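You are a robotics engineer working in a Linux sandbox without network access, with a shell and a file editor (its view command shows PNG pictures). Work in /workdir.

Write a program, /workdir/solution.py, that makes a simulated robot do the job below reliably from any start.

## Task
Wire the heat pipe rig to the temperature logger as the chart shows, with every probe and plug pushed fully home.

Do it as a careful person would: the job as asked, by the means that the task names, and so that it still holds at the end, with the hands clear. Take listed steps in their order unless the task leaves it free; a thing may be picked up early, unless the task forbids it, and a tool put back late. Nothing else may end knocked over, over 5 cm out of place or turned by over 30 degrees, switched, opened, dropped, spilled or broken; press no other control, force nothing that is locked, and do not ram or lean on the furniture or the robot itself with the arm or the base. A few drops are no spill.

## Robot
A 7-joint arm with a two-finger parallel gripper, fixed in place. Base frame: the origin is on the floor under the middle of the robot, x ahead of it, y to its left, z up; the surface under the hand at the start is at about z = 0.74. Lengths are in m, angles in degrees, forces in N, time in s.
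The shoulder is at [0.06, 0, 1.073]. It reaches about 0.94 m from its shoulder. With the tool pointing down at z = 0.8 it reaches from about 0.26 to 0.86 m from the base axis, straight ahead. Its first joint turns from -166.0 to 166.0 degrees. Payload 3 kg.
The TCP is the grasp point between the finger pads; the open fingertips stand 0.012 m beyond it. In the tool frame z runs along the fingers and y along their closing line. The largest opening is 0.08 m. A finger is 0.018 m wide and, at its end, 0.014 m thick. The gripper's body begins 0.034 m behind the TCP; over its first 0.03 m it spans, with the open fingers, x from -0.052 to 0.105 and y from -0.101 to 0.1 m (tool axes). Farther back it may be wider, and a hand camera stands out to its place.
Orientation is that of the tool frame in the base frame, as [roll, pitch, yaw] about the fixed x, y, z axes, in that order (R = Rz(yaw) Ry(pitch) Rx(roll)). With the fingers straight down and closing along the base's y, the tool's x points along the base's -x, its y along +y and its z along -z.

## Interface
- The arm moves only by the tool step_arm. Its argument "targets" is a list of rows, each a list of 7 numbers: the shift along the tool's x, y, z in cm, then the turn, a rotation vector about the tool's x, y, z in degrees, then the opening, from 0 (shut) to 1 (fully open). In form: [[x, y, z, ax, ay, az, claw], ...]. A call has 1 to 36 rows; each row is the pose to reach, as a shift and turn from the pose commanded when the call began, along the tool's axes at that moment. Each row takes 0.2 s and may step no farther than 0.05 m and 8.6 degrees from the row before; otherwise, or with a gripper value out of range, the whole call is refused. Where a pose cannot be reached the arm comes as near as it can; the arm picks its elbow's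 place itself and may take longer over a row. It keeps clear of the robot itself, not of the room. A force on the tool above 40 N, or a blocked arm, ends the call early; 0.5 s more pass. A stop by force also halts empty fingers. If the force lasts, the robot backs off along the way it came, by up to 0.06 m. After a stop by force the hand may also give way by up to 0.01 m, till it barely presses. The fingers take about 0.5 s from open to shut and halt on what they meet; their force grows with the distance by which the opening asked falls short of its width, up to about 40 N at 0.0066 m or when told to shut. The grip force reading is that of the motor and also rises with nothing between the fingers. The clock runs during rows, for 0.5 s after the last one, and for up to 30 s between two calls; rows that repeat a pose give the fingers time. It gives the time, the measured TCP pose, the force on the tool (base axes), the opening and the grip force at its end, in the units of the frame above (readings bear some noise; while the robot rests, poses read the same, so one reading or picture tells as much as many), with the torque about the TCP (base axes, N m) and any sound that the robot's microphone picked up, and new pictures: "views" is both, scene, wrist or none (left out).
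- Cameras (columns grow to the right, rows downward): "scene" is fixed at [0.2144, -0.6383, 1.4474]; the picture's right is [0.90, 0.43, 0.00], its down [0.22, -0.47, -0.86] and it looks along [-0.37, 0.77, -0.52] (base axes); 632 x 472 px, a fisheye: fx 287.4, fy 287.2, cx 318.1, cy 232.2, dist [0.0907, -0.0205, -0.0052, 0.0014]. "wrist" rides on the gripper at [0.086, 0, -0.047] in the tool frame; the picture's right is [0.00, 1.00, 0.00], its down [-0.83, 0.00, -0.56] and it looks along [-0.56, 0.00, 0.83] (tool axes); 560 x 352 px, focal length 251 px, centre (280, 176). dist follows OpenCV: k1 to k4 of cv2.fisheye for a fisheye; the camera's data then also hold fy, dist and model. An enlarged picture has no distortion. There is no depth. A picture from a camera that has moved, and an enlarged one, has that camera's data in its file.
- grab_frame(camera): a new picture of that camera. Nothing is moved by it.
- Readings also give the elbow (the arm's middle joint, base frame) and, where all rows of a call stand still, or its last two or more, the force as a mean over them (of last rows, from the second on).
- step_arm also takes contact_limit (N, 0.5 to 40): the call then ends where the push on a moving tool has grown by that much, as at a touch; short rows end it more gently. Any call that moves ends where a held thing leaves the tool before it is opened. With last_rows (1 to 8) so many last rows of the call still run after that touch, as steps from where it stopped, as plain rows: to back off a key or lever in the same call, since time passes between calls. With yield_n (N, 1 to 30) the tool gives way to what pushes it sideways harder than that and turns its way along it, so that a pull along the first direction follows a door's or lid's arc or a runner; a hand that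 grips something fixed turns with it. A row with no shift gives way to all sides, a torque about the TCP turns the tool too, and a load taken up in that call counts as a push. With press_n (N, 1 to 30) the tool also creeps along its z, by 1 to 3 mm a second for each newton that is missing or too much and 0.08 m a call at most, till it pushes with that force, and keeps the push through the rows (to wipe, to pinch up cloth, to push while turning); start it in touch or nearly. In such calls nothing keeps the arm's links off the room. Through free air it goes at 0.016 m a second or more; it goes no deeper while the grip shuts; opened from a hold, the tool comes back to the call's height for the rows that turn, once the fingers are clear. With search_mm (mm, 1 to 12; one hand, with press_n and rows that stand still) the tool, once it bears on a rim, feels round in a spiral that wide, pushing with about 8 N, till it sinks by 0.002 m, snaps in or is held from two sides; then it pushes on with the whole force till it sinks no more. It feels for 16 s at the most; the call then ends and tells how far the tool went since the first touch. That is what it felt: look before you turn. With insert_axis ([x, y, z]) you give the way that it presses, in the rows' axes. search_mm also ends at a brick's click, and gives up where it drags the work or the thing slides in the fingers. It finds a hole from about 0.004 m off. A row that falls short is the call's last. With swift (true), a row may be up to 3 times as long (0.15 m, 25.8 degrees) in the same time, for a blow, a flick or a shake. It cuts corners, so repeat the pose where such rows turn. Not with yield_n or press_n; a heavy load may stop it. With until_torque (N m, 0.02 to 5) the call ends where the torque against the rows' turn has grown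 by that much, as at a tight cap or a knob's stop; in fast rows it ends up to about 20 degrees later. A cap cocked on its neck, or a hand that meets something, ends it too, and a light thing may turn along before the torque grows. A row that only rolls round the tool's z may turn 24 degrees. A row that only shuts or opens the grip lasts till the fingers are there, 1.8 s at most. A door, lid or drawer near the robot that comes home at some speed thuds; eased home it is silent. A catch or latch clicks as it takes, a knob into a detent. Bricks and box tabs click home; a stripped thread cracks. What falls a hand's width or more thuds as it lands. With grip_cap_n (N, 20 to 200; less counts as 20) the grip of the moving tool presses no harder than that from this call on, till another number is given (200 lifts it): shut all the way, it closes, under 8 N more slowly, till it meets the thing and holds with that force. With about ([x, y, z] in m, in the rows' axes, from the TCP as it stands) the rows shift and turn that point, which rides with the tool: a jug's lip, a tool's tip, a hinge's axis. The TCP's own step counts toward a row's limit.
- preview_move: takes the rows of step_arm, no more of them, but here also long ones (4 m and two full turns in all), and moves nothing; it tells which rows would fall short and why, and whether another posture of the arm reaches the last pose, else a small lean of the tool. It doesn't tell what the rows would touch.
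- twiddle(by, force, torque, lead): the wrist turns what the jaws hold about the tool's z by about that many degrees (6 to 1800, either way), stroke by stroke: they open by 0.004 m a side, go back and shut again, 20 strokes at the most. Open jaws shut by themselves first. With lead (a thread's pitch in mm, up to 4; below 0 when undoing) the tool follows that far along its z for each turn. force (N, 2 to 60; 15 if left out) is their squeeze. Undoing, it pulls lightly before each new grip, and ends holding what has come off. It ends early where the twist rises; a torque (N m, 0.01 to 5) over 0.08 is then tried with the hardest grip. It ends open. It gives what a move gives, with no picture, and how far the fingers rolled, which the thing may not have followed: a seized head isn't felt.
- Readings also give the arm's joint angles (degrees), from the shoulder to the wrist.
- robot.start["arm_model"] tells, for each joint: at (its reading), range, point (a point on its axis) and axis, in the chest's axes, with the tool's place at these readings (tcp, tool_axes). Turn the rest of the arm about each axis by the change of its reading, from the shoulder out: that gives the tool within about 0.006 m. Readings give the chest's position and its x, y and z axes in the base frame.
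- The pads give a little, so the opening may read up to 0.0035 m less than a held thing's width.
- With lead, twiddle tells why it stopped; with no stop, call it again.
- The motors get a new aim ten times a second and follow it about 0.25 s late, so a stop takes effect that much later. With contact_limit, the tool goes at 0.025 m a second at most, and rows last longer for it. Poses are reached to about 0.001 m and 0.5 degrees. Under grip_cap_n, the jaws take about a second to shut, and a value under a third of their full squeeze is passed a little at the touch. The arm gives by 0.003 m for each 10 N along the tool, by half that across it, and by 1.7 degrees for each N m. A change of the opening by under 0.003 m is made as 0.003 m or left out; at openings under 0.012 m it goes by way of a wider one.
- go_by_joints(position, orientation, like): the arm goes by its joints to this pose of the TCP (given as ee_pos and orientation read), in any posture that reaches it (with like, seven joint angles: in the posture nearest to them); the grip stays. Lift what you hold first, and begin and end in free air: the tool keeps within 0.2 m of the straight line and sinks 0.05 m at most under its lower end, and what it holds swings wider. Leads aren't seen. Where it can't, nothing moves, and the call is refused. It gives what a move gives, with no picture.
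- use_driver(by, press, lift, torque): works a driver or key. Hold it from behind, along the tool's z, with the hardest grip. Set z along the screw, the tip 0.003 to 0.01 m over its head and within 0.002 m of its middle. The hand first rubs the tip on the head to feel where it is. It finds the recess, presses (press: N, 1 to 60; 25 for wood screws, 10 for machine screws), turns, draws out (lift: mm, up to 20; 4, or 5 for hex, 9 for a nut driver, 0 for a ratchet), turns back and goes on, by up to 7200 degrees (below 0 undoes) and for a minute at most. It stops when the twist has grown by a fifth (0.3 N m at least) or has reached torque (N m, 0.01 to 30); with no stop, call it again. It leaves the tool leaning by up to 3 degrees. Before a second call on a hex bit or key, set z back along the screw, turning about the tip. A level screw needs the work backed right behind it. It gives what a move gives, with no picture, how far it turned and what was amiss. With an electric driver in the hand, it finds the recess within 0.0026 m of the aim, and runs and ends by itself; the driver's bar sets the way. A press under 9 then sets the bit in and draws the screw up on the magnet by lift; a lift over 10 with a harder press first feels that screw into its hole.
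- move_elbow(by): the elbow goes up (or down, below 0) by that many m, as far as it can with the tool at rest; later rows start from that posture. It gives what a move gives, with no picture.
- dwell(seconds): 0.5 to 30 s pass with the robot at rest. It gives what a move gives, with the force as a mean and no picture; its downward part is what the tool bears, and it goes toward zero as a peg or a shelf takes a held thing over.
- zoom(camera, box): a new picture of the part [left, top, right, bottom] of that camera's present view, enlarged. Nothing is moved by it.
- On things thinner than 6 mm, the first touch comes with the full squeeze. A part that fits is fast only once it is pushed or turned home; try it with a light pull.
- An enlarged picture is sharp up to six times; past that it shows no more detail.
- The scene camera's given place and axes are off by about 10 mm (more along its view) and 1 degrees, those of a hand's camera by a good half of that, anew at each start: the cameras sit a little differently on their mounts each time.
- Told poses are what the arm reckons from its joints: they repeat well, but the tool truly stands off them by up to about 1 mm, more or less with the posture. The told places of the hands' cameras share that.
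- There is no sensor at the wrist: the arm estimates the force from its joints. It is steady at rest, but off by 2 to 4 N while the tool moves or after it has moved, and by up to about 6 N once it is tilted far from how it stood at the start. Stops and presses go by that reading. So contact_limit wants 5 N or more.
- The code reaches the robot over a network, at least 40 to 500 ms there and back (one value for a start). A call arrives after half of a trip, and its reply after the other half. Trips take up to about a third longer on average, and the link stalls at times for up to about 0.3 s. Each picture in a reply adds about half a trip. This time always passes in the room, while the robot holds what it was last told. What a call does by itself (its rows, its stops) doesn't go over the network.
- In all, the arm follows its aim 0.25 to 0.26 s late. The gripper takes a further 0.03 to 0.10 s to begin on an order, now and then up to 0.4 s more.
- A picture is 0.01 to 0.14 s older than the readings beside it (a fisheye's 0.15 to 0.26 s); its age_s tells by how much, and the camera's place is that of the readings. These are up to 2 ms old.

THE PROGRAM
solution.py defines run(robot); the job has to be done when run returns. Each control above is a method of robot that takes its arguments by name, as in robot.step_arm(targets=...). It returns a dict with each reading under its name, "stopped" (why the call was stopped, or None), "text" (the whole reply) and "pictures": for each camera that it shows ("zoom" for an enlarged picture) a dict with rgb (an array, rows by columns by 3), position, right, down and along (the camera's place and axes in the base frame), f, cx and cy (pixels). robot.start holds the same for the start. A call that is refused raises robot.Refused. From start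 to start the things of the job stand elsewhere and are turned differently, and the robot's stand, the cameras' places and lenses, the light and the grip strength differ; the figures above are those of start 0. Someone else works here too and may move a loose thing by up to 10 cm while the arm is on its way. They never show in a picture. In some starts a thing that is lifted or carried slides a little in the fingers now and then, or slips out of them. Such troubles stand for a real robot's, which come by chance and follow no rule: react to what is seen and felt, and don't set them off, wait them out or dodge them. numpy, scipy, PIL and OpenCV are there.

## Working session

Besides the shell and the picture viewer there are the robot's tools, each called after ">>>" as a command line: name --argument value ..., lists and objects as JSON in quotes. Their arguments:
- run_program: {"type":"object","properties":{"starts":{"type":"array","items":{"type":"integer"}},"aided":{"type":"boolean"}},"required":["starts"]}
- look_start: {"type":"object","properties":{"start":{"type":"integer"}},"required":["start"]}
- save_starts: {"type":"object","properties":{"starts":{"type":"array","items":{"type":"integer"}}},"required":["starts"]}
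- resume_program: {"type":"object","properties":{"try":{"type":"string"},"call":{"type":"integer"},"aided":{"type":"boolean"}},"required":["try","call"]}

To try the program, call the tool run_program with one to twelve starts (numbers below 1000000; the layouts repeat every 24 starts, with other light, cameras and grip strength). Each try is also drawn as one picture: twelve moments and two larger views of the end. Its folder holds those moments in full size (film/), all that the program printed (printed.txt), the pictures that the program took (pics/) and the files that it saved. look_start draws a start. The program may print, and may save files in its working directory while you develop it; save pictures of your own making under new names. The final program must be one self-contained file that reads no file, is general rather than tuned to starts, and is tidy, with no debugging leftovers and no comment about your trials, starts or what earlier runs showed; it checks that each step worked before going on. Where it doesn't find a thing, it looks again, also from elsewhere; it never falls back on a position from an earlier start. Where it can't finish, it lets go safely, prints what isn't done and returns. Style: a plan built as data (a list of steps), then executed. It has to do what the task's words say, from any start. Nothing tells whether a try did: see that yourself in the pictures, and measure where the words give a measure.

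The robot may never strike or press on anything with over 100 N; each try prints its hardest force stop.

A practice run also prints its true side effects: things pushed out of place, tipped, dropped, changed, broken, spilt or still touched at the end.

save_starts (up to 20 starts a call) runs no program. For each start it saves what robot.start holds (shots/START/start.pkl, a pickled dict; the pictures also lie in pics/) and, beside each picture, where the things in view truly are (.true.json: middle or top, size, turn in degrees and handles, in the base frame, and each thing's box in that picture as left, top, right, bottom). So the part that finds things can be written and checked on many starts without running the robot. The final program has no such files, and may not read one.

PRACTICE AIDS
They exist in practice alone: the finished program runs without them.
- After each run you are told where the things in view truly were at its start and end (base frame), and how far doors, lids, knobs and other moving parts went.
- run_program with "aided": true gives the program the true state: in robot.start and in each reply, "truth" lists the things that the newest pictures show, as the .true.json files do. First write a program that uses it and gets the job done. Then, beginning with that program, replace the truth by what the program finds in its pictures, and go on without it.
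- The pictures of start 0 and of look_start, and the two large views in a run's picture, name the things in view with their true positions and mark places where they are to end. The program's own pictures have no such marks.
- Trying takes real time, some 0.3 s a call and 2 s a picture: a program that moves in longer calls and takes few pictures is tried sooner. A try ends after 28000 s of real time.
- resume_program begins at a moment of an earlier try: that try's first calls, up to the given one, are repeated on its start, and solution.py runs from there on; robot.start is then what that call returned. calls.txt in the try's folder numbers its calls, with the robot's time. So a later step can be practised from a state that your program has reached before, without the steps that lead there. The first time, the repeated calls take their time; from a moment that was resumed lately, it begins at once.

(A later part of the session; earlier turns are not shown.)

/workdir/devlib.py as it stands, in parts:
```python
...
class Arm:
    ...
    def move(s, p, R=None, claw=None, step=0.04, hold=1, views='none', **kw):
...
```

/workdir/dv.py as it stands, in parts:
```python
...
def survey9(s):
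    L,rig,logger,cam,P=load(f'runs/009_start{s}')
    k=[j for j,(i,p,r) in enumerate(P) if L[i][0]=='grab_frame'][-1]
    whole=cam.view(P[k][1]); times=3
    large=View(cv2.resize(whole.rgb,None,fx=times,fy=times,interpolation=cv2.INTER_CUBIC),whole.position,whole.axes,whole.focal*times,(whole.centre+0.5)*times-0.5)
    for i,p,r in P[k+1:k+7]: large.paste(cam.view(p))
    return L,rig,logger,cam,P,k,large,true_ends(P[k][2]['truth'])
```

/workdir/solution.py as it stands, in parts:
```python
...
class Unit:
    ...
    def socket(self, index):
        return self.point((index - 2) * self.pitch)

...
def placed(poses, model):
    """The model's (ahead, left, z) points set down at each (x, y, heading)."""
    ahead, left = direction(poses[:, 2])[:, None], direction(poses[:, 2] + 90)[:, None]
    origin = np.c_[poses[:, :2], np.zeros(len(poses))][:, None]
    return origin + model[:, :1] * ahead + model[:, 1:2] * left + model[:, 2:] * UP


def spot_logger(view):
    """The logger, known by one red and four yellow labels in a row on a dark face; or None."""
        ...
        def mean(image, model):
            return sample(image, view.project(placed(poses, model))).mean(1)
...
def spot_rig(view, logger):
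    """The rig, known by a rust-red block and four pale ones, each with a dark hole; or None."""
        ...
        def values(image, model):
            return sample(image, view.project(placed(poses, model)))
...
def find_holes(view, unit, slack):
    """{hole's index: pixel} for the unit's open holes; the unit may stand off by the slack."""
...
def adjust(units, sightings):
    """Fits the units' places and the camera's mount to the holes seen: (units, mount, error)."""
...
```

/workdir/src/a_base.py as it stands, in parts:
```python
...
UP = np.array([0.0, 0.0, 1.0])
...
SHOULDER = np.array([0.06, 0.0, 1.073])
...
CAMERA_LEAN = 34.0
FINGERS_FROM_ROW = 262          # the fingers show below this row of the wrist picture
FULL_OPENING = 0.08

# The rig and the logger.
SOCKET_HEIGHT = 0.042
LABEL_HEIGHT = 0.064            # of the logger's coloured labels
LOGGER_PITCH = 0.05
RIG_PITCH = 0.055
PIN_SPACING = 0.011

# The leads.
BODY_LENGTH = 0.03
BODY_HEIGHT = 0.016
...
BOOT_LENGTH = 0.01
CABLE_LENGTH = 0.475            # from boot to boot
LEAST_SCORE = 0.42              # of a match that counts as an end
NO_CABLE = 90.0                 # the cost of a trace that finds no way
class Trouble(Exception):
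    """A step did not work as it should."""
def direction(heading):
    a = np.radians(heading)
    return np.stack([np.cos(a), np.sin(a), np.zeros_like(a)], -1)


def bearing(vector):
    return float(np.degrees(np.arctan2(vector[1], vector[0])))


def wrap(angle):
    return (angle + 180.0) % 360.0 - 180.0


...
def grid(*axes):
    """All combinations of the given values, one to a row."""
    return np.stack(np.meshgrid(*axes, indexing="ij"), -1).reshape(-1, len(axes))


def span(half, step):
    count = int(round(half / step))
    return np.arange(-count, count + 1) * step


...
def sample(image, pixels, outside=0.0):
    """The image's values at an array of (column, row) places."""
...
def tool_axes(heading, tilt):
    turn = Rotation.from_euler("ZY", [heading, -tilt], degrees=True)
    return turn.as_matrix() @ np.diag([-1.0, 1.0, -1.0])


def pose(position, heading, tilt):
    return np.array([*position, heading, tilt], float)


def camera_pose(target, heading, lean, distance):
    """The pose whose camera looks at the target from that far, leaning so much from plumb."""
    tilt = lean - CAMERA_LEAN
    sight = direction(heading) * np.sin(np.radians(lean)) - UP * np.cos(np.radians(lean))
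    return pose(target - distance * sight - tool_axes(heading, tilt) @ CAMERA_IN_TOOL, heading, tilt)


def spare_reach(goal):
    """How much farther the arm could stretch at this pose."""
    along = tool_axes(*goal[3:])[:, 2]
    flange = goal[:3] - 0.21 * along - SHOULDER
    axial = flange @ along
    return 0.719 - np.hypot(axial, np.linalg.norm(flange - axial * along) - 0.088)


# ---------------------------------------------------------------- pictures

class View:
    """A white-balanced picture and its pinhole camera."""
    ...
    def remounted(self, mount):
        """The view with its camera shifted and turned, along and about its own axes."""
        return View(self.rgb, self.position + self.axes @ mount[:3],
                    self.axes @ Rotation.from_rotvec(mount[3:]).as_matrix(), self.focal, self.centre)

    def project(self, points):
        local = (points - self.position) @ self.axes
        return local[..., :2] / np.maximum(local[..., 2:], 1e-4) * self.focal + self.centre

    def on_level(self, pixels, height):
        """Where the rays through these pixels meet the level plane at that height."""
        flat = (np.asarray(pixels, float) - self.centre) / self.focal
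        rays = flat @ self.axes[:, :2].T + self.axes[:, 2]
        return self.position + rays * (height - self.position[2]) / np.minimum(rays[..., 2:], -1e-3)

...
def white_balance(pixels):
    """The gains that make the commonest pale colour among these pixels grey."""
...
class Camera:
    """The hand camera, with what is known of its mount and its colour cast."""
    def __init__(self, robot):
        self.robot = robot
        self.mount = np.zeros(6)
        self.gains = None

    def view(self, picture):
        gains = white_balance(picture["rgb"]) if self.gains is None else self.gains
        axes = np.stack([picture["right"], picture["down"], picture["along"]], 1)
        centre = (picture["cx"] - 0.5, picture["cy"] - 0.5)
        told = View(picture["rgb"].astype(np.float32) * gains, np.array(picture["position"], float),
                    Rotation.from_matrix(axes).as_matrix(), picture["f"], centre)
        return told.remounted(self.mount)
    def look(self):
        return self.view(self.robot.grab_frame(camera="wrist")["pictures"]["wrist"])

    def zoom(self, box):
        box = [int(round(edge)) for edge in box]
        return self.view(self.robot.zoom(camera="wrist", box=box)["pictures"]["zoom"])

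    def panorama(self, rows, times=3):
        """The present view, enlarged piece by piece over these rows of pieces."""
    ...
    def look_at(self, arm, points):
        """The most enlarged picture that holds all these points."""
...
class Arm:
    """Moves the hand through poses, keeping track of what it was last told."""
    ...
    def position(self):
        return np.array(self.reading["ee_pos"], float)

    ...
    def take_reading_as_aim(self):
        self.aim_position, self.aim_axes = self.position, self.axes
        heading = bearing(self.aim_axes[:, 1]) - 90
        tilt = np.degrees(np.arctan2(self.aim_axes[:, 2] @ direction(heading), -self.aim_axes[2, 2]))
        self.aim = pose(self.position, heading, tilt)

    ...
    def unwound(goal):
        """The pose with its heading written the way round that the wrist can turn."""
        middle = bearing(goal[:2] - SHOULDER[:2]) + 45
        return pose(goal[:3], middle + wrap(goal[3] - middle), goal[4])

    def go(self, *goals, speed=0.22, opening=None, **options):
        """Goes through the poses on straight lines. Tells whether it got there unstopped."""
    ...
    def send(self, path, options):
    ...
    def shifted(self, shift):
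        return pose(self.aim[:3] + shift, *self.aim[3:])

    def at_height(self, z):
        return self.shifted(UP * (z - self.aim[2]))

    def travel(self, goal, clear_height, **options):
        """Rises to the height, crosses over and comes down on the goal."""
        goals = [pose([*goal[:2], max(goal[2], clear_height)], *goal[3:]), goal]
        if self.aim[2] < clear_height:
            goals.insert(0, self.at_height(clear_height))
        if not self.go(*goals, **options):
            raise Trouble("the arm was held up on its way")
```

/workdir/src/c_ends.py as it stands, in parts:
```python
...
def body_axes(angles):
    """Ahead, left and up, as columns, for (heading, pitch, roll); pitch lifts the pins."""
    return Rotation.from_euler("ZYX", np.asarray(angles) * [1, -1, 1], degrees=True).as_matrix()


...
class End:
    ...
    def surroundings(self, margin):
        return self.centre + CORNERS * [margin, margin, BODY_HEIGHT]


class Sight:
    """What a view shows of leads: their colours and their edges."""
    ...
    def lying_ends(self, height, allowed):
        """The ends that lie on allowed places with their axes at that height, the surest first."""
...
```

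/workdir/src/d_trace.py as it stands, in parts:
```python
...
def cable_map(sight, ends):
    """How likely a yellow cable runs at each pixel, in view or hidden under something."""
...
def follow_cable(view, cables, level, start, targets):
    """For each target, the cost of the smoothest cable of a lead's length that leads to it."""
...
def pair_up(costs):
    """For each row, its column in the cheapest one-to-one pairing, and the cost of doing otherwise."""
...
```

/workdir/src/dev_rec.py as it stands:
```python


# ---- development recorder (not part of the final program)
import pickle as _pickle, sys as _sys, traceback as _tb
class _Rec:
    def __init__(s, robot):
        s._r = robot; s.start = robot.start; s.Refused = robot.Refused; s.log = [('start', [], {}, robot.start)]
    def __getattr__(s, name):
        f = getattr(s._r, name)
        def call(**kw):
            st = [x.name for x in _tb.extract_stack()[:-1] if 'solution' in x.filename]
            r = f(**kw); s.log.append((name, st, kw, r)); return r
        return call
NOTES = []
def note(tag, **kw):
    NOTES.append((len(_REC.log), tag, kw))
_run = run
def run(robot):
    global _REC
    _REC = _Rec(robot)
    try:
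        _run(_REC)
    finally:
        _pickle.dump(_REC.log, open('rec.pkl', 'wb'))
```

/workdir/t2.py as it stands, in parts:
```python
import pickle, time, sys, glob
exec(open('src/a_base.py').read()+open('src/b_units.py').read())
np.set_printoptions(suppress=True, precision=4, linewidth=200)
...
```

```bash
cd /workdir; cat > src/e_grips.py <<'EOF'


# ---------------------------------------------------------------- choosing grips and places

HAND_HULL = np.vstack([grid([-0.052], span(0.03, 0.015), [-0.04]),
                       grid(span(0.03, 0.02) * 0.75, span(0.103, 0.0103), [-0.034, -0.064]),
                       grid([0.06, 0.105], span(0.06, 0.02), [-0.034, -0.064]),
                       grid([-0.009, 0.009], span(0.04, 0.01), [-0.012, 0.012])])


@dataclass(frozen=True)
class Hold:
    """A way to hold an end. Only a straight hold leaves the pins free to go into a socket."""
    turn: float                 # of the end against the hand
    tilt: float
    back: float                 # of the TCP from the body's middle
    lift: float                 # of the TCP over the body's middle
    width: float
    cost: float
    skew: float = 0.0           # of the hand against the end, till the fingers turn it square

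    @property
    def straight(self):
        return self.turn == 0

    @property
    def opening(self):
        return self.width + 0.013 + 0.0005 * abs(self.skew)

    def hand_pose(self, centre, heading):
        facing = heading - self.turn
        return pose(centre - self.back * direction(facing) + self.lift * UP, facing, self.tilt)

    def finger_prints(self, goal):
        """Points under the open fingers and under their way in."""
        aside = np.linspace(self.width / 2 + 0.002, self.opening / 2 + 0.014, 7)
        model = grid(np.linspace(-0.005, 0.013, 7), np.r_[-aside, aside], [-self.lift])
        return placed(goal[None, [0, 1, 3]], model)[0] + goal[2] * UP


def holds_for(kind):
    across = [Hold(turn, TILT, back, lift, kind.width, 3 * (turn != 0) + extra + more)
              for turn in (0, 180) for back, extra in ((0.005, 0), (0.01, 0.5))
              for lift, more in ((0.0078, 0), (0.012, 0.3))]
    lengthwise = [Hold(turn, tilt, kind.width / 2 + back, lift, BODY_LENGTH, cost) for turn in (90, -90)
                  for tilt, back, lift, cost in ((TILT, 0.002, 0.0125, 3), (30, 0.004, 0.011, 3.5))]
    return across + lengthwise


@dataclass
class Bench:
    """The two units, and the ends that sit in their sockets."""
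    rig: Unit
    logger: Unit
    seated: dict = field(default_factory=dict)

    @property
    def table(self):
        return self.logger.middle[2] - SOCKET_HEIGHT

    @property
    def heading(self):
        return self.logger.heading

    def point(self, along, out, height=0.0):
        """From midway between the units, on the table: to the right, out in front, and up."""
        return self.logger.point(self.logger.local(self.rig.middle)[0] / 2 + along, out, height - SOCKET_HEIGHT)

    def local(self, points):
        along, out = self.logger.local(points)
        along = along - self.logger.local(self.rig.middle)[0] / 2
        return along, np.where(along > 0, out, self.rig.local(points)[1])

    def on_table(self, points):
        along, out = self.local(points)
        return (np.abs(along) < 0.65) & (out > 0.005) & (out < TABLE_DEPTH)

    def room(self, goal):
        """How far the hand stays off the units' faces and the seated ends at this pose."""
        hull = goal[:3] + HAND_HULL @ tool_axes(*goal[3:]).T
        along, out = self.local(hull)
        for end in self.seated.values():
            beside = np.abs(along - self.local(end.centre)[0]) < end.kind.width / 2 + 0.008
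            out = out - (BODY_LENGTH + BOOT_LENGTH) * (beside & (hull[:, 2] < end.centre[2] + 0.012))
        return out.min()

    def admits(self, goal, margin=0.003):
        return spare_reach(goal) > 0.008 and wrist_allows(goal) and self.room(goal) > margin


class Scene:
    """The loose ends in a view, and what lies around them."""

    def __init__(self, bench, view, spot):
        self.bench, self.view, self.sight = bench, view, Sight(view, spot)
        self.ends = self.sight.lying_ends(bench.table + BODY_HEIGHT / 2, self.may_lie_at)

    def may_lie_at(self, points):
        allowed = self.bench.on_table(points)
        for end in self.bench.seated.values():
            for part in (end.centre, end.boot):
                seeming = self.view.on_level(self.view.project(part), self.bench.table + BODY_HEIGHT / 2)
                allowed &= np.linalg.norm(points - seeming, axis=-1) > 0.014
        return allowed

    def of_kind(self, kind):
        return [end for end in self.ends if end.kind is kind]

    def cables_around(self, end):
        """A picture of the cables, less this end and the start of its own cable."""
        cables = 1 - self.sight.colours["steel"]
        body = CORNERS * [BODY_LENGTH / 2 + 0.001, end.kind.width / 2 + 0.001, BODY_HEIGHT / 2]
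        stub = CORNERS * [0.015, 0.005, 0.003] - [BODY_LENGTH / 2 + BOOT_LENGTH + 0.012, 0, 0]
        for part in (body, stub):
            cv2.fillConvexPoly(cables, cv2.convexHull(np.round(self.view.project(end.points(part))).astype(np.int32)), 0)
        return cables

    def cover(self, cables, points):
        points = np.array(points)
        points[..., 2] = self.bench.table + 0.004
        return float(sample(cables, self.view.project(points), outside=0.1).mean())

    def on_other_ends(self, end, points, margin):
        for other in self.ends:
            if other is not end and np.linalg.norm(other.centre - points[0]) < 0.12:
                ahead, aside, _ = np.abs((points - other.centre) @ body_axes(other.state[3:])).T
                if np.any((ahead < BODY_LENGTH / 2 + 0.004 + margin) & (aside < other.kind.width / 2 + margin)):
                    return True
        return False

    def best_hold(self, end, tried=()):
        """The hold that meets least on its way down, preferring those not tried yet; or None."""
        cables, options = self.cables_around(end), []
        for plain, skew in itertools.product(holds_for(end.kind), span(30, 5)):
            hold = replace(plain, skew=skew)
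            goal = hold.hand_pose(end.centre, end.heading + skew)
            if self.bench.admits(goal):
                prints = hold.finger_prints(goal)
                cover = self.cover(cables, prints)
                cost = hold.cost + (skew / 9) ** 2 + 8 * self.on_other_ends(end, prints, 0.001)
                cost += 6 * cover + 2 * (hold.lift < 0.01 and cover > 0.01)
                cost += sum(2.0 * (old.turn == hold.turn) + 1.0 * (replace(old, skew=0) == plain) for old in tried)
                options.append((cost, hold))
        return min(options, key=lambda option: option[0], default=(0, None))[1]

    def free_place(self, end, hold, pull=0.0):
        """(centre, heading) of a bare spot where a straight hold has room, the lead pulled so far."""
        bench, cables, options = self.bench, self.cables_around(end), []
        along, _ = bench.local(end.centre)
        straight = holds_for(end.kind)[0]
        bed = grid(np.linspace(-0.025, 0.03, 12), np.linspace(-1, 1, 7) * (end.kind.width / 2 + 0.004), [0])
        side = np.sign(wrap(end.heading - bench.heading)) or 1
        for shift, out, turn in grid(span(0.15, 0.015), np.arange(0.16, TABLE_DEPTH - 0.07, 0.008), [90, 70]):
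            centre, heading = bench.point(along + shift, out, BODY_HEIGHT / 2), bench.heading + side * turn
            gain = (centre - end.centre) @ direction(end.heading)
            if gain >= pull - 0.06 * (pull == 0) and abs(along + shift) < 0.5:
                options.append((15 * np.linalg.norm(centre - end.centre) + 15 * max(-gain, 0), centre, heading))
        best = (np.inf, None)
        for cost, centre, heading in sorted(options, key=lambda option: option[0]):
            if cost > best[0]:
                break
            laid, regrip = End(end.kind, np.r_[centre, heading, 0, 0]), straight.hand_pose(centre, heading)
            goal = hold.hand_pose(centre, heading)
            prints = np.vstack([straight.finger_prints(regrip), hold.finger_prints(goal)])
            cost += 25 * self.cover(cables, laid.points(bed)) + 6 * self.cover(cables, prints)
            cost += 10 * self.on_other_ends(end, np.vstack([laid.points(bed), prints]), 0.006)
            if cost < best[0] and bench.admits(goal) and bench.admits(regrip) and spare_reach(regrip) > 0.025:
                best = (cost, (centre, heading))
        return best[1]
EOF
cat > src/f_job.py <<'EOF'


# ---------------------------------------------------------------- the job

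@dataclass(frozen=True)
class Socket:
    label: str
    unit: str
    index: int
    kind: Kind


RIG_SOCKETS = [Socket("HEATER", "rig", 0, RED_PLUG)] + [Socket(label, "rig", i + 1, PROBE) for i, label in enumerate("ABCD")]
LOGGER_SOCKETS = [Socket("SUPPLY", "logger", 0, RED_PLUG)] + [Socket(f"CH {i}", "logger", i, YELLOW_PLUG) for i in range(1, 5)]


class Job:
    """The steps of the job, and what the robot has learnt of the bench so far."""

    def __init__(self, robot):
        self.robot, self.arm, self.camera = robot, Arm(robot), Camera(robot)
        self.bench = None
        self.chart = []

    # Finding and measuring.

    def find_bench(self):
        arm, camera = self.arm, self.camera
        arm.opening = FULL_OPENING
        logger = spot_logger(camera.view(self.robot.start["pictures"]["wrist"]))
        for side, tilt in itertools.product((15, 65, -35, 115, -85), (10, 25)):
            if logger is None:
                arm.travel(pose(0.42 * direction(side) + 1.1 * UP, side, tilt), 1.1)
                logger = spot_logger(camera.look())
            for lean, distance in ((50, 0.42), (42, 0.36), (55, 0.5)) if logger else ():
                arm.travel(camera_pose(logger.point(-0.17), logger.heading, lean, distance), 1.0)
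                view = camera.look()
                logger = spot_logger(view) or logger
                rig = spot_rig(view, logger)
                if rig:
                    self.bench = Bench(rig, logger)
                    table = self.bench.point(*grid(span(0.25, 0.01), 0.1 + span(0.08, 0.01)).T)
                    camera.learn_colour_cast(view, table)
                    arm.raise_elbow(anew=True)
                    return
            logger = None
        raise Trouble("the rig and the logger were not found")

    def read_chart(self):
        self.chart = [(RIG_SOCKETS[a], LOGGER_SOCKETS[b]) for a, b in enumerate((0, 2, 1, 4, 3))]

    def measure_sockets(self):
        """Finds the sockets and the camera's true mount from close views of the holes."""
        units, views = [self.bench.rig, self.bench.logger], []
        rounds = ([(1, 25, 58), (1, -25, 58), (0, 40, 55), (0, 0, 28), (0, -40, 55), (0, 0, 66)],
                  [(0, 20, 45), (0, -20, 45), (1, 0, 45), (1, -15, 65)])
        for viewpoints in rounds:
            self.camera.mount = np.zeros(6)
            for k, turn, lean in viewpoints:
                goal = camera_pose(units[k].middle, units[k].heading + turn, lean, 0.21)
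                if spare_reach(goal) > 0.01:
                    self.arm.travel(goal, 0.0)
                    self.arm.raise_elbow()
                    face = units[k].point(*grid([-0.15, 0.15], [0], [-0.025, 0.04]).T)
                    views.append((self.camera.look_at(self.arm, face), k))
            mount = np.zeros(6)
            for slack in (0.018, 0.008, 0.002):
                sightings = [(view, k, find_holes(view.remounted(mount), units[k], slack)) for view, k in views]
                units, mount, error = adjust(units, sightings)
            counts = [sum(len(found) >= 4 for _, k, found in sightings if k == unit) for unit in (0, 1)]
            if error < 0.0005 and min(counts) >= 2:
                self.bench, self.camera.mount = Bench(*units), mount
                return
        raise Trouble("the sockets could not be measured")

    def survey(self, viewpoint=0):
        """The whole table, seen from high above."""
        along, turn = ((0, 0), (-0.12, 0), (0.12, 0))[viewpoint % 3]
        spot = self.bench.point(along - 0.02, 0.08)
        self.arm.travel(camera_pose(spot, self.bench.heading + turn, 18, 0.56), self.bench.table + 0.15, opening=FULL_OPENING)
        self.arm.raise_elbow(anew=True)
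        return Scene(self.bench, self.camera.panorama(rows=(0, 1)), self.bench.point(0, 0.15))

    # Handling one end.

    def pick_up(self, scene, end, tried):
        """Takes the end after a last close look at it. Gives the hold and the end as then seen."""
        arm, bench = self.arm, self.bench
        for _ in range(3):
            hold = scene.best_hold(end, tried)
            if hold is None:
                raise Trouble(f"the {end.kind.name} lies out of the hand's reach")
            hover = hold.hand_pose(end.centre + HOVER * UP, end.heading + hold.skew)
            arm.travel(hover, bench.table + 0.15, opening=FULL_OPENING)
            arm.raise_elbow()
            scene = Scene(bench, self.camera.look_at(arm, end.surroundings(0.045)), end.centre)
            near = [seen for seen in scene.of_kind(end.kind) if np.linalg.norm(seen.centre - end.centre) < 0.02]
            if not near:
                raise Trouble(f"the {end.kind.name} has moved")
            end, planned = near[0], hold
            hold = scene.best_hold(end, tried)
            if hold and hold.turn == planned.turn:
                break
        if hold is None:
            raise Trouble(f"the {end.kind.name} lies out of the hand's reach")
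        tried.append(hold)
        goal = hold.hand_pose(end.centre, end.heading + hold.skew)
        above = pose(goal[:3] + 0.022 * UP, *goal[3:])
        arm.move(pose(goal[:3] + 0.05 * UP, *goal[3:]), above, opening=hold.opening, speed=0.12)
        if not arm.go(goal, contact_limit=12) and arm.position[2] > goal[2] + 0.003:
            raise Trouble(f"the fingers met something beside the {end.kind.name}")
        arm.grip(0.0)
        self.check_grip(hold)
        arm.move(arm.at_height(bench.table + CARRY_HEIGHT), speed=0.1)
        self.check_grip(hold)
        return hold, end

    def check_grip(self, hold):
        slack = 0.002 if hold.straight else 0.006
        if abs(self.arm.width + 0.0008 - hold.width) > slack:
            raise Trouble(f"the fingers hold {self.arm.width * 1000:.0f} mm instead of {hold.width * 1000:.0f} mm")

    def lay_down(self, hold, centre, heading):
        arm, goal = self.arm, hold.hand_pose(centre, heading)
        arm.move(pose([*goal[:2], arm.aim[2]], *goal[3:]), pose(goal[:3] + 0.012 * UP, *goal[3:]), speed=0.12)
        arm.go(pose(goal[:3] + 0.001 * UP, *goal[3:]), contact_limit=10)
        self.let_go()

    def let_go(self):
        self.arm.grip(min(self.arm.width + 0.009, FULL_OPENING))
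        self.arm.move(self.arm.shifted(0.06 * UP), speed=0.12)

    def home(self, socket):
        """An end as it sits when fully home in the socket."""
        unit = getattr(self.bench, socket.unit)
        centre = unit.socket(socket.index) - BODY_LENGTH / 2 * direction(unit.heading)
        return End(socket.kind, np.r_[centre, unit.heading, 0, 0])

    def insert(self, hold, socket):
        arm, home = self.arm, self.home(socket)
        inward, goal = direction(home.heading), hold.hand_pose(home.centre, home.heading)
        before = pose(goal[:3] - 0.07 * inward, *goal[3:])
        before[2] = self.bench.table + CARRY_HEIGHT
        arm.move(before, speed=0.12)
        arm.raise_elbow()
        self.camera.zoom([200, 240, 360, 341])
        arm.move(pose(goal[:3] - (socket.kind.pin + 0.025) * inward + 0.008 * UP, *goal[3:]),
                 pose(goal[:3] - (socket.kind.pin + 0.006) * inward, *goal[3:]), speed=0.06)
        self.check_grip(hold)
        self.camera.zoom([200, 240, 360, 341])
        arm.press(inward, press_n=25, search_mm=5)
        miss = (goal[:3] - arm.position) @ body_axes(home.state[3:])
        print(socket.label, "miss", np.round(miss * 1000, 1), arm.reading.get("heard"), hold.lift, hold.back)
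        if "snap" not in arm.reading["text"] and miss[0] > 0.003:
            arm.move(arm.shifted(-0.03 * inward), before, speed=0.06)
            raise Trouble(f"the {socket.kind.name} did not go into {socket.label}")
        self.bench.seated[socket] = home
        self.let_go()

    def put_aside(self):
        """After a mishap: lays down whatever the fingers hold, and rises."""
        arm, bench = self.arm, self.bench
        if arm.opening == 0 and arm.width > 0.003 and arm.position[2] > bench.table + 0.03:
            along, out = bench.local(arm.position)
            spot = bench.point(along, max(out, 0.16), 0.03)
            arm.go(pose([*spot[:2], arm.aim[2]], *arm.aim[3:]), pose(spot, *arm.aim[3:]), speed=0.1)
            arm.go(arm.at_height(bench.table + 0.017), contact_limit=10)
        self.let_go()

    def handle(self, scene, end, socket, tried, pull=0.0):
        """Seats the end in the socket if a straight hold on it is to be had; else moves it into the open."""
        try:
            hold, _ = self.pick_up(scene, end, tried)
            if socket and hold.straight and not pull:
                self.insert(hold, socket)
            else:
                place = scene.free_place(end, hold, pull) or scene.free_place(end, hold)
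                if place is None:
                    raise Trouble(f"there is no free place for the {end.kind.name}")
                print("moved", end.kind.name, hold.turn, hold.skew, np.round(self.bench.local(end.centre), 3), np.round(self.bench.local(place[0]), 3))
                self.lay_down(hold, *place)
                tried.clear()
        except Trouble as trouble:
            print(f"Trying again: {trouble}.")
            self.put_aside()

    # Whole leads.

    def clear_faces(self):
        """Moves the ends that lie close under the sockets out into the open."""
        tried = []
        for _ in range(12):
            scene = self.survey()
            close = [end for end in scene.ends if end.score > 0.58 and self.bench.local(end.centre)[1] < 0.09
                     and abs(self.bench.local(end.centre)[0]) < 0.36]
            if not close or len(tried) > 2:
                return
            self.handle(scene, max(close, key=lambda end: self.bench.local(end.centre)[1]), None, tried)

    def leads_in(self, scene, rig_socket):
        """(rig end, logger end, certainty) of the leads that could serve this socket."""
        seated = self.bench.seated.get(rig_socket)
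        if rig_socket.kind is RED_PLUG:
            ends = sorted(scene.of_kind(RED_PLUG)[:1 if seated else 2], key=lambda end: self.bench.local(end.centre)[0])
            ends = [seated] + ends if seated else ends
            return [(*ends, np.inf)] if len(ends) == 2 else []
        probes, plugs = scene.of_kind(PROBE) + ([seated] if seated else []), scene.of_kind(YELLOW_PLUG)
        if not probes or not plugs:
            return []
        cables = cable_map(scene.sight, scene.ends)
        costs = np.array([follow_cable(scene.view, cables, self.bench.table + 0.003, probe, plugs) for probe in probes])
        columns, margins = pair_up(np.c_[costs, np.full((len(probes), len(probes)), NO_CABLE - 1)])
        print("   costs", np.round(costs).astype(int).tolist(), np.round(margins))
        return [(probe, plugs[column], margin) for probe, column, margin in zip(probes, columns, margins)
                if column < len(plugs) and (seated is None or probe is seated)]

    def connect(self, rig_socket, logger_socket):
        """Puts one lead between the two sockets."""
        bench, tried, viewpoint = self.bench, [], 0
        for _ in range(14):
            if logger_socket in bench.seated:
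                return
            scene = self.survey(viewpoint)
            leads = self.leads_in(scene, rig_socket)
            if not leads:
                viewpoint += 1
                continue
            first, second, certainty = min(leads, key=lambda lead: bench.local(lead[0].centre)[1] + bench.local(lead[1].centre)[1])
            if rig_socket in bench.seated:
                self.handle(scene, second, logger_socket, tried)
                continue
            far = spare_reach(holds_for(second.kind)[0].hand_pose(second.centre, second.heading)) < 0.03
            self.handle(scene, first, rig_socket, tried, pull=0.05 if far or certainty < 15 else 0.0)
            if rig_socket in bench.seated:
                tried.clear()
        raise Trouble(f"{rig_socket.label} is not wired to {logger_socket.label}")


def run(robot):
    job = Job(robot)
    job.find_bench()
    job.read_chart()
    job.measure_sockets()
    job.clear_faces()
    for pair in job.chart:
        job.connect(*pair)
    job.survey()
EOF
python - <<'EOF'
s=open('src/a_base.py').read()
s=s.replace('''FINGERS_FROM_ROW = 262          # the fingers show below this row of the wrist picture
FULL_OPENING = 0.08
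''','''FULL_OPENING = 0.08
TILT = 23.0                     # keeps the hand off the logger and the camera off the table
HOVER = 0.085                   # over an end, for a close look
CARRY_HEIGHT = 0.085
''')
s=s.replace('''PIN_SPACING = 0.011
''','''PIN_SPACING = 0.011
TABLE_DEPTH = 0.35              # in front of the units
''')
s=s.replace('''

# ---------------------------------------------------------------- pictures''','''

def wrist_turn(goal):
    """The hand's heading against the arm's, counted from the middle of the wrist's range."""
    return wrap(goal[3] - bearing(goal[:2] - SHOULDER[:2]) - 45)


def wrist_allows(goal):
    return abs(wrist_turn(goal)) < 145


# ---------------------------------------------------------------- pictures''')
s=s.replace('''        middle = bearing(goal[:2] - SHOULDER[:2]) + 45
        return pose(goal[:3], middle + wrap(goal[3] - middle), goal[4])''','''        return pose(goal[:3], bearing(goal[:2] - SHOULDER[:2]) + 45 + wrist_turn(goal), goal[4])''')
s=s.replace('''        self.gains = None

    def view(self, picture):
        gains = white_balance(picture["rgb"]) if self.gains is None else self.gains
''','''        self.gains = None

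    def learn_colour_cast(self, view, grey_points):
        self.gains = self.last_gains * white_balance(sample(view.rgb, view.project(grey_points)))

    def view(self, picture):
        gains = self.last_gains = white_balance(picture["rgb"]) if self.gains is None else self.gains
''')
a=s.index("    def travel(self")
s=s[:a]+'''    def move(self, *goals, **options):
        if not self.go(*goals, **options):
            raise Trouble(f"the arm was held up ({self.reading['stopped'] or 'out of reach'})")

    def travel(self, goal, clear_height, **options):
        """Rises to the height, crosses over and comes down on the goal."""
        goals = [pose([*goal[:2], max(goal[2], clear_height)], *goal[3:]), goal]
        if self.aim[2] < clear_height:
            goals.insert(0, self.at_height(clear_height))
        self.move(*goals, **options)

    def grip(self, opening):
        self.opening = opening
        self.send([self.aim] * 3, {})

    def press(self, way, **options):
        """Pushes along a direction by force control, from where the hand stands."""
        rows = [[0.0] * 6 + [self.opening / FULL_OPENING]] * 10
        self.reading = self.robot.step_arm(targets=rows, views="none", insert_axis=(way @ self.aim_axes).tolist(), **options)
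        self.take_reading_as_aim()

    def raise_elbow(self, anew=False):
        """Undoes the elbow's sideways drift; anew, high in free air, also that of the shoulder."""
        joints = self.reading["joint angles"]
        if abs(joints[2]) < 20:
            return
        try:
            if anew:
                facing = bearing(self.aim[:2] - SHOULDER[:2])
                like = [facing, 0, 0, joints[3], 0, 180 - joints[3] - self.aim[4], wrap(facing - self.aim[3])]
                orientation = Rotation.from_matrix(self.aim_axes).as_euler("xyz", degrees=True)
                self.reading = self.robot.go_by_joints(position=self.aim[:3].tolist(), orientation=orientation.tolist(),
                                                       like=[float(angle) for angle in like])
            else:
                self.reading = self.robot.move_elbow(by=0.3)
        except self.robot.Refused:
            pass
'''
open('src/a_base.py','w').write(s)
EOF
cat > build.sh <<'EOF'
#!/bin/sh
cd /workdir; cat src/[a-y]_*.py $@ src/dev_rec.py > solution.py; python -m py_compile solution.py && wc -l solution.py
EOF
chmod +x build.sh; ./build.sh
python - <<'EOF' 2>&1 | head -70
from dv import *
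import time
for s in (0,9,3,14):
    L,rig,logger,cam,P,k,large,T=survey9(s)
    b=Bench(rig,logger); sc=Scene(b,large,b.point(0,0.15))
    for e in sc.ends:
        t=time.time(); h=sc.best_hold(e); t1=time.time()-t
        pl=sc.free_place(e,h) if h and not h.straight else None
        print(s,e.kind.name[:3],np.round(b.local(e.centre),3),round(wrap(e.heading-b.heading)),h and (h.turn,h.tilt,h.back,h.lift,float(h.skew)),pl and (np.round(b.local(pl[0]),3),round(pl[1]-b.heading)),round(t1,2),round(time.time()-t-t1,2))
EOF
```

```text
1161 solution.py
0 yel [0.326 0.269] -89 (0, 23.0, 0.005, 0.0078, 0.0) None 0.05 0.0
0 yel [0.339 0.069] -93 (-90, 23.0, 0.014, 0.0125, 0.0) (array([0.399, 0.16 ]), -90) 0.02 0.04
0 yel [0.331 0.165] -84 (0, 23.0, 0.005, 0.0078, 0.0) None 0.05 0.0
0 yel [0.175 0.156] -98 (0, 23.0, 0.005, 0.012, 0.0) None 0.05 0.0
0 red [0.16  0.092] -98 (-90, 23.0, 0.01, 0.0125, 0.0) (array([0.16 , 0.224]), -70) 0.02 0.09
0 red [-0.355  0.022] 82 (90, 30, 0.012, 0.011, 0.0) (array([-0.385,  0.16 ]), 90) 0.02 0.03
0 ste [-0.184  0.223] 97 (0, 23.0, 0.005, 0.0078, 0.0) None 0.04 0.0
0 ste [-0.192  0.29 ] 94 (0, 23.0, 0.005, 0.0078, 0.0) None 0.05 0.0
0 ste [-0.341  0.087] 83 (90, 23.0, 0.01, 0.0125, 0.0) (array([-0.356,  0.16 ]), 90) 0.02 0.03
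0 ste [-0.179  0.039] 87 (90, 23.0, 0.01, 0.0125, 0.0) (array([-0.194,  0.16 ]), 90) 0.02 0.03
9 yel [0.17  0.021] -72 (-90, 30, 0.016, 0.011, -20.0) (array([0.215, 0.16 ]), -90) 0.01 0.03
9 yel [0.245 0.215] -90 (0, 23.0, 0.005, 0.0078, 0.0) None 0.04 0.0
9 yel [0.322 0.06 ] -99 (-90, 23.0, 0.014, 0.0125, 0.0) (array([0.322, 0.16 ]), -90) 0.01 0.03
9 yel [0.294 0.301] -92 (0, 23.0, 0.005, 0.0078, 0.0) None 0.04 0.0
9 red [0.253 0.076] -99 (-90, 23.0, 0.01, 0.0125, 0.0) (array([0.253, 0.16 ]), -90) 0.02 0.03
9 red [-0.263  0.045] 73 (90, 23.0, 0.01, 0.0125, 0.0) (array([-0.293,  0.169]), 90) 0.02 0.03
9 ste [-0.196  0.032] 83 (90, 23.0, 0.01, 0.0125, 0.0) (array([-0.211,  0.161]), 90) 0.02 0.03
9 ste [-0.225  0.29 ] 89 (0, 23.0, 0.005, 0.0078, 0.0) None 0.04 0.0
9 ste [-0.334  0.141] 101 (0, 23.0, 0.005, 0.0078, 0.0) None 0.04 0.0
9 ste [-0.274  0.223] 92 (0, 23.0, 0.005, 0.0078, 0.0) None 0.05 0.0
9 ste [0.211 0.014] -90 None None 0.01 0.0
9 ste [0.608 0.014] -66 None None 0.01 0.0
3 yel [0.15  0.119] -87 (0, 23.0, 0.005, 0.0078, 0.0) None 0.04 0.0
3 yel [0.126 0.173] -84 (0, 23.0, 0.005, 0.0078, 0.0) None 0.05 0.0
3 yel [0.244 0.276] -89 (0, 23.0, 0.005, 0.0078, 0.0) None 0.04 0.0
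3 yel [0.142 0.227] -97 (0, 23.0, 0.005, 0.0078, 0.0) None 0.06 0.0
3 red [0.261 0.068] -82 (-90, 23.0, 0.01, 0.0125, 0.0) (array([0.276, 0.16 ]), -90) 0.02 0.03
3 red [-0.251  0.143] 103 (0, 23.0, 0.005, 0.0078, -5.0) None 0.05 0.0
3 ste [-0.274  0.294] 92 (0, 23.0, 0.005, 0.0078, 0.0) None 0.04 0.0
3 ste [-0.385  0.262] 99 (0, 23.0, 0.005, 0.0078, 0.0) None 0.04 0.0
3 ste [-0.364  0.109] 75 (0, 23.0, 0.005, 0.0078, 0.0) None 0.04 0.0
3 ste [-0.361  0.196] 98 (0, 23.0, 0.005, 0.0078, 0.0) None 0.06 0.0
14 yel [0.325 0.099] -82 (-90, 23.0, 0.014, 0.0125, 0.0) (array([0.34, 0.16]), -90) 0.02 0.03
14 yel [0.25  0.224] -88 (-90, 23.0, 0.014, 0.0125, 0.0) (array([0.25 , 0.216]), -90) 0.04 0.03
14 yel [0.251 0.268] -90 (-90, 23.0, 0.014, 0.0125, 0.0) (array([0.296, 0.264]), -90) 0.04 0.05
14 yel [0.161 0.116] -92 (0, 23.0, 0.005, 0.0078, 0.0) None 0.04 0.0
14 red [0.173 0.067] -86 (-90, 23.0, 0.01, 0.0125, 0.0) (array([0.203, 0.16 ]), -90) 0.02 0.03
14 red [-0.338  0.128] 96 (0, 23.0, 0.005, 0.0078, 0.0) None 0.04 0.0
14 ste [-0.188  0.175] 99 (0, 23.0, 0.005, 0.0078, 0.0) None 0.05 0.0
14 ste [-0.35   0.077] 100 (90, 23.0, 0.01, 0.0125, 0.0) (array([-0.38,  0.16]), 90) 0.02 0.04
14 ste [-0.269  0.278] 91 (90, 23.0, 0.01, 0.0125, 0.0) (array([-0.314,  0.272]), 90) 0.05 0.05
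14 ste [-0.269  0.241] 93 (90, 23.0, 0.01, 0.0125, 0.0) (array([-0.269,  0.232]), 90) 0.05 0.03
```

```bash
cd /workdir; python - <<'EOF'
s=open('src/e_grips.py').read()
s=s.replace('''    skew: float = 0.0 ''','''    play: float = 0.013         # between the open fingers and the body
    skew: float = 0.0 ''')
s=s.replace("return self.width + 0.013 + 0.0005","return self.width + self.play + 0.0005")
s=s.replace('''    across = [Hold(turn, TILT, back, lift, kind.width, 3 * (turn != 0) + extra + more)
              for turn in (0, 180) for back, extra in ((0.005, 0), (0.01, 0.5))
              for lift, more in ((0.0078, 0), (0.012, 0.3))]''','''    across = [Hold(turn, TILT, back, lift, kind.width, sum(costs), play)
              for (turn, back, lift, play), costs in (zip(*choice) for choice in itertools.product(
                  ((0, 0), (180, 3)), ((0.005, 0), (0.01, 0.5)), ((0.0078, 0), (0.012, 0.3)), ((0.013, 0), (0.007, 0.5))))]''')
open('src/e_grips.py','w').write(s)
s=open('src/a_base.py').read()
s=s.replace("LEAST_SCORE = 0.42 ","LEAST_SCORE = 0.5  ")
open('src/a_base.py','w').write(s)
EOF
./build.sh; python -c "
from dv import *
print(holds_for(PROBE)[:3], len(holds_for(PROBE)))"
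```

```text
1162 solution.py
[Hold(turn=0, tilt=23.0, back=0.005, lift=0.0078, width=0.016, cost=0, play=0.013, skew=0.0), Hold(turn=0, tilt=23.0, back=0.005, lift=0.0078, width=0.016, cost=0.5, play=0.007, skew=0.0), Hold(turn=0, tilt=23.0, back=0.005, lift=0.012, width=0.016, cost=0.3, play=0.013, skew=0.0)] 20
```

>>> run_program --starts '[2,9,3]' --aided true

```text
start 2: the program crashed; ended at 301 s after 220 calls; force stops 0; side effects: none; picture: runs/010_start2/film.png
truly, at the start (base frame, m): heater lead middle [0.683, 0.245, 0.743]; red plug middle [0.509, 0.438, 0.748], turned 42.0 degrees; red plug middle [0.856, 0.051, 0.748], turned -138.0 degrees; thermocouple lead middle [0.66, 0.171, 0.743]; steel probe middle [0.459, 0.339, 0.748], turned 54.0 degrees; yellow plug middle [0.85, -0.009, 0.748], turned -134.0 degrees; thermocouple lead middle [0.601, 0.264, 0.743]; steel probe middle [0.403, 0.435, 0.748], turned 48.0 degrees; yellow plug middle [0.79, 0.084, 0.748], turned -148.0 degrees; thermocouple lead middle [0.612, 0.113, 0.743]; steel probe middle [0.422, 0.293, 0.748], turned 48.0 degrees; yellow plug middle [0.801, -0.068, 0.748], turned -134.0 degrees; thermocouple lead middle [0.501, 0.206, 0.743]; steel probe middle [0.347, 0.417, 0.748], turned 36.0 degrees; yellow plug middle [0.656, -0.006, 0.748], turned -144.0 degrees
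truly, at the end (base frame, m): heater lead middle [0.583, 0.27, 0.755]; red plug middle [0.526, 0.463, 0.782], turned -45.0 degrees; red plug middle [0.777, 0.212, 0.782], turned -45.0 degrees; thermocouple lead middle [0.613, 0.128, 0.745]; steel probe middle [0.506, 0.293, 0.752], turned -30.0 degrees; yellow plug middle [0.836, 0.004, 0.748], turned -124.0 degrees; thermocouple lead middle [0.648, 0.228, 0.763]; steel probe middle [0.567, 0.426, 0.782], turned -45.0 degrees; yellow plug middle [0.85, 0.143, 0.782], turned -45.0 degrees; thermocouple lead middle [0.612, 0.113, 0.743]; steel probe middle [0.422, 0.294, 0.748], turned 48.0 degrees; yellow plug middle [0.801, -0.068, 0.748], turned -134.0 degrees; thermocouple lead middle [0.502, 0.206, 0.743]; steel probe middle [0.347, 0.418, 0.748], turned 42.0 degrees; yellow plug middle [0.655, -0.006, 0.748], turned -144.0 degrees; wiring chart middle [0.834, 0.499, 0.918], turned -45.0 degrees
moved red plug -90 0 [0.242 0.073] [0.242 0.16 ]
moved red plug 90 0 [-0.263  0.044] [-0.308  0.16 ]
HEATER miss [ 5.9  0.  -2.5] None 0.012 0.005
Trying again: the red plug did not go into HEATER.
HEATER miss [ 0.9  0.4 -1.8] snap 0.012 0.01
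SUPPLY miss [ 1.5  0.5 -1. ] snap 0.012 0.005
   costs [[90, 10, 90, 44], [90, 90, 90, 7], [90, 90, 3, 90], [3, 90, 27, 90]] [79. 82. 86. 86.]
A miss [2.4 0.2 0.6] snap 0.0078 0.005
   costs [[90, 90, 6, 30], [3, 27, 90, 90], [90, 4, 90, 90], [90, 90, 90, 10]] [83. 86. 85. 79.]
moved yellow plug -90 0 [0.175 0.093] [0.175 0.16 ]
   costs [[33, 90, 9, 90], [90, 4, 90, 27], [90, 90, 90, 3], [11, 90, 90, 90]] [80. 85. 86. 78.]
CH 2 miss [-0.4  0.5 -0.1] snap 0.012 0.005
   costs [[3, 90, 27], [90, 3, 90], [90, 90, 3]] [86. 86. 86.]
B miss [ 4.2  1.  -1.5] None 0.012 0.005
Trying again: the steel probe did not go into B.
Traceback (most recent call last):
  File "solution.py", line 1160, in run
    _run(_REC)
    ~~~~^^^^^^
  File "solution.py", line 1137, in run
    job.connect(*pair)
    ~~~~~~~~~~~^^^^^^^
  File "solution.py", line 1114, in connect
    scene = self.survey(viewpoint)
  File "solution.py", line 971, in survey
    self.arm.travel(camera_pose(spot, self.bench.heading + turn, 18, 0.56), self.bench.table + 0.15, opening=FULL_OPENING)
    ~~~~~~~~~~~~~~~^^^^^^^^^^^^^^^^^^^^^^^^^^^^^^^^^^^^^^^^^^^^^^^^^^^^^^^^^^^^^^^^^^^^^^^^^^^^^^^^^^^^^^^^^^^^^^^^^^^^^^^
  File "solution.py", line 331, in travel
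    self.move(*goals, **options)
    ~~~~~~~~~^^^^^^^^^^^^^^^^^^^
  File "solution.py", line 324, in move
    raise Trouble(f"the arm was held up ({self.reading['stopped'] or 'out of reach'})")
<run_path>.Trouble: the arm was held up (out of reach)

start 9: the program ran to its end; ended at 615 s after 386 calls; force stops 0; side effects: none; picture: runs/010_start9/film.png
truly, at the start (base frame, m): heater lead middle [0.703, -0.172, 0.743]; red plug middle [0.72, 0.085, 0.748], turned -14.0 degrees; red plug middle [0.688, -0.43, 0.748], turned 171.0 degrees; thermocouple lead middle [0.718, -0.239, 0.743]; steel probe middle [0.734, 0.022, 0.748], turned -7.0 degrees; yellow plug middle [0.704, -0.501, 0.748], turned 170.0 degrees; thermocouple lead middle [0.676, -0.098, 0.744]; steel probe middle [0.623, 0.159, 0.748], turned 12.0 degrees; yellow plug middle [0.744, -0.35, 0.748], turned -160.0 degrees; thermocouple lead middle [0.546, -0.162, 0.743]; steel probe middle [0.542, 0.1, 0.748], turned 1.0 degrees; yellow plug middle [0.55, -0.424, 0.748], turned -179.0 degrees; thermocouple lead middle [0.469, -0.211, 0.743]; steel probe middle [0.475, 0.05, 0.748], turned -1.0 degrees; yellow plug middle [0.464, -0.473, 0.748], turned 179.0 degrees
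truly, at the end (base frame, m): heater lead middle [0.655, -0.052, 0.757]; red plug middle [0.75, 0.105, 0.782], turned -90.0 degrees; red plug middle [0.749, -0.249, 0.782], turned -92.0 degrees; thermocouple lead middle [0.649, -0.175, 0.756]; steel probe middle [0.752, -0.005, 0.782], turned -90.0 degrees; yellow plug middle [0.752, -0.3, 0.782], turned -90.0 degrees; thermocouple lead middle [0.667, -0.149, 0.76]; steel probe middle [0.752, 0.05, 0.782], turned -90.0 degrees; yellow plug middle [0.752, -0.35, 0.782], turned -90.0 degrees; thermocouple lead middle [0.663, -0.256, 0.764]; steel probe middle [0.752, -0.06, 0.782], turned -89.0 degrees; yellow plug middle [0.752, -0.45, 0.782], turned -90.0 degrees; thermocouple lead middle [0.631, -0.26, 0.759]; steel probe middle [0.752, -0.115, 0.782], turned -90.0 degrees; yellow plug middle [0.752, -0.4, 0.782], turned -90.0 degrees
moved red plug -90 0 [0.252 0.076] [0.252 0.16 ]
moved yellow plug -90 0 [0.321 0.06 ] [0.321 0.16 ]
moved red plug 90 0 [-0.248  0.046] [-0.263  0.162]
moved steel probe 90 0 [-0.169  0.034] [-0.184  0.186]
Trying again: the fingers hold 0 mm instead of 30 mm.
moved yellow plug -90 -25 [0.161 0.021] [0.311 0.216]
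HEATER miss [0.9 0.2 0.3] snap 0.0078 0.005
SUPPLY miss [ 1.1 -0.2 -1.1] snap 0.012 0.005
   costs [[90, 90, 4, 28], [3, 90, 90, 90], [90, 5, 31, 7], [90, 6, 31, 7]] [49. 86.  2.  2.]
moved steel probe 0 0 [-0.195  0.134] [-0.255  0.162]
   costs [[30, 27, 90, 7], [90, 90, 4, 90], [5, 34, 90, 29], [42, 7, 90, 35]] [47. 85. 47. 48.]
A miss [1.7 0.2 1. ] snap 0.012 0.005
   costs [[6, 51, 90, 56], [90, 30, 5, 43], [90, 19, 90, 8], [90, 7, 90, 90]] [83. 84. 81. 82.]
CH 2 miss [ 2.3  0.  -0.9] snap 0.012 0.005
   costs [[5, 90, 44], [90, 5, 90], [45, 90, 8]] [76. 84. 76.]
B miss [0.  0.3 0. ] snap 0.012 0.005
   costs [[3, 90, 42], [90, 90, 8], [90, 6, 90]] [86. 81. 83.]
CH 1 miss [ 0.3  0.1 -0.5] snap 0.0078 0.005
   costs [[4, 42], [44, 8]] [74. 74.]
C miss [1.9 0.1 0.1] snap 0.0078 0.005
   costs [[3, 90], [90, 8]] [86. 81.]
CH 4 miss [-0.2  0.5  0.6] snap 0.0078 0.005
   costs [[3]] [86.]
D miss [ 0.3  0.2 -0.3] snap 0.0078 0.005
   costs [[5]] [84.]
CH 3 miss [ 0.7  0.2 -0.8] snap 0.0078 0.005

start 3: the program crashed; ended at 266 s after 228 calls; force stops 0; side effects: none; picture: runs/010_start3/film.png
truly, at the start (base frame, m): heater lead middle [0.666, 0.197, 0.743]; red plug middle [0.456, 0.351, 0.748], turned 59.0 degrees; red plug middle [0.874, 0.042, 0.748], turned -126.0 degrees; thermocouple lead middle [0.555, 0.243, 0.744]; steel probe middle [0.341, 0.391, 0.748], turned 55.0 degrees; yellow plug middle [0.76, 0.083, 0.748], turned -131.0 degrees; thermocouple lead middle [0.491, 0.212, 0.744]; steel probe middle [0.276, 0.363, 0.748], turned 55.0 degrees; yellow plug middle [0.705, 0.062, 0.748], turned -128.0 degrees; thermocouple lead middle [0.539, 0.234, 0.743]; steel probe middle [0.401, 0.455, 0.748], turned 33.0 degrees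; yellow plug middle [0.677, 0.012, 0.748], turned -142.0 degrees; thermocouple lead middle [0.524, 0.084, 0.743]; steel probe middle [0.332, 0.263, 0.748], turned 47.0 degrees; yellow plug middle [0.715, -0.095, 0.748], turned -133.0 degrees
truly, at the end (base frame, m): heater lead middle [0.591, 0.245, 0.756]; red plug middle [0.527, 0.463, 0.782], turned -44.0 degrees; red plug middle [0.739, 0.035, 0.751], turned -142.0 degrees; thermocouple lead middle [0.559, 0.248, 0.744]; steel probe middle [0.341, 0.39, 0.748], turned 57.0 degrees; yellow plug middle [0.755, 0.081, 0.748], turned -145.0 degrees; thermocouple lead middle [0.488, 0.214, 0.744]; steel probe middle [0.274, 0.364, 0.748], turned 54.0 degrees; yellow plug middle [0.702, 0.064, 0.748], turned -124.0 degrees; thermocouple lead middle [0.539, 0.234, 0.743]; steel probe middle [0.401, 0.455, 0.748], turned 33.0 degrees; yellow plug middle [0.677, 0.012, 0.748], turned -142.0 degrees; thermocouple lead middle [0.524, 0.084, 0.743]; steel probe middle [0.332, 0.263, 0.748], turned 47.0 degrees; yellow plug middle [0.715, -0.095, 0.748], turned -133.0 degrees; wiring chart middle [0.9, 0.461, 0.918], turned -45.0 degrees
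moved red plug -90 0 [0.261 0.068] [0.276 0.16 ]
HEATER miss [-0.7  0.4 -0.6] snap 0.012 0.005
moved red plug 180 -20 [0.166 0.153] [0.181 0.168]
Trying again: the red plug has moved.
Trying again: the red plug has moved.
Trying again: the red plug has moved.
Trying again: the red plug has moved.
Trying again: the red plug has moved.
Trying again: the red plug has moved.
Trying again: the red plug has moved.
Trying again: the red plug has moved.
Trying again: the red plug has moved.
Trying again: the red plug has moved.
Trying again: the red plug has moved.
Trying again: the red plug has moved.
Traceback (most recent call last):
  File "solution.py", line 1160, in run
    _run(_REC)
    ~~~~^^^^^^
  File "solution.py", line 1137, in run
    job.connect(*pair)
    ~~~~~~~~~~~^^^^^^^
  File "solution.py", line 1127, in connect
    raise Trouble(f"{rig_socket.label} is not wired to {logger_socket.label}")
<run_path>.Trouble: HEATER is not wired to SUPPLY
```

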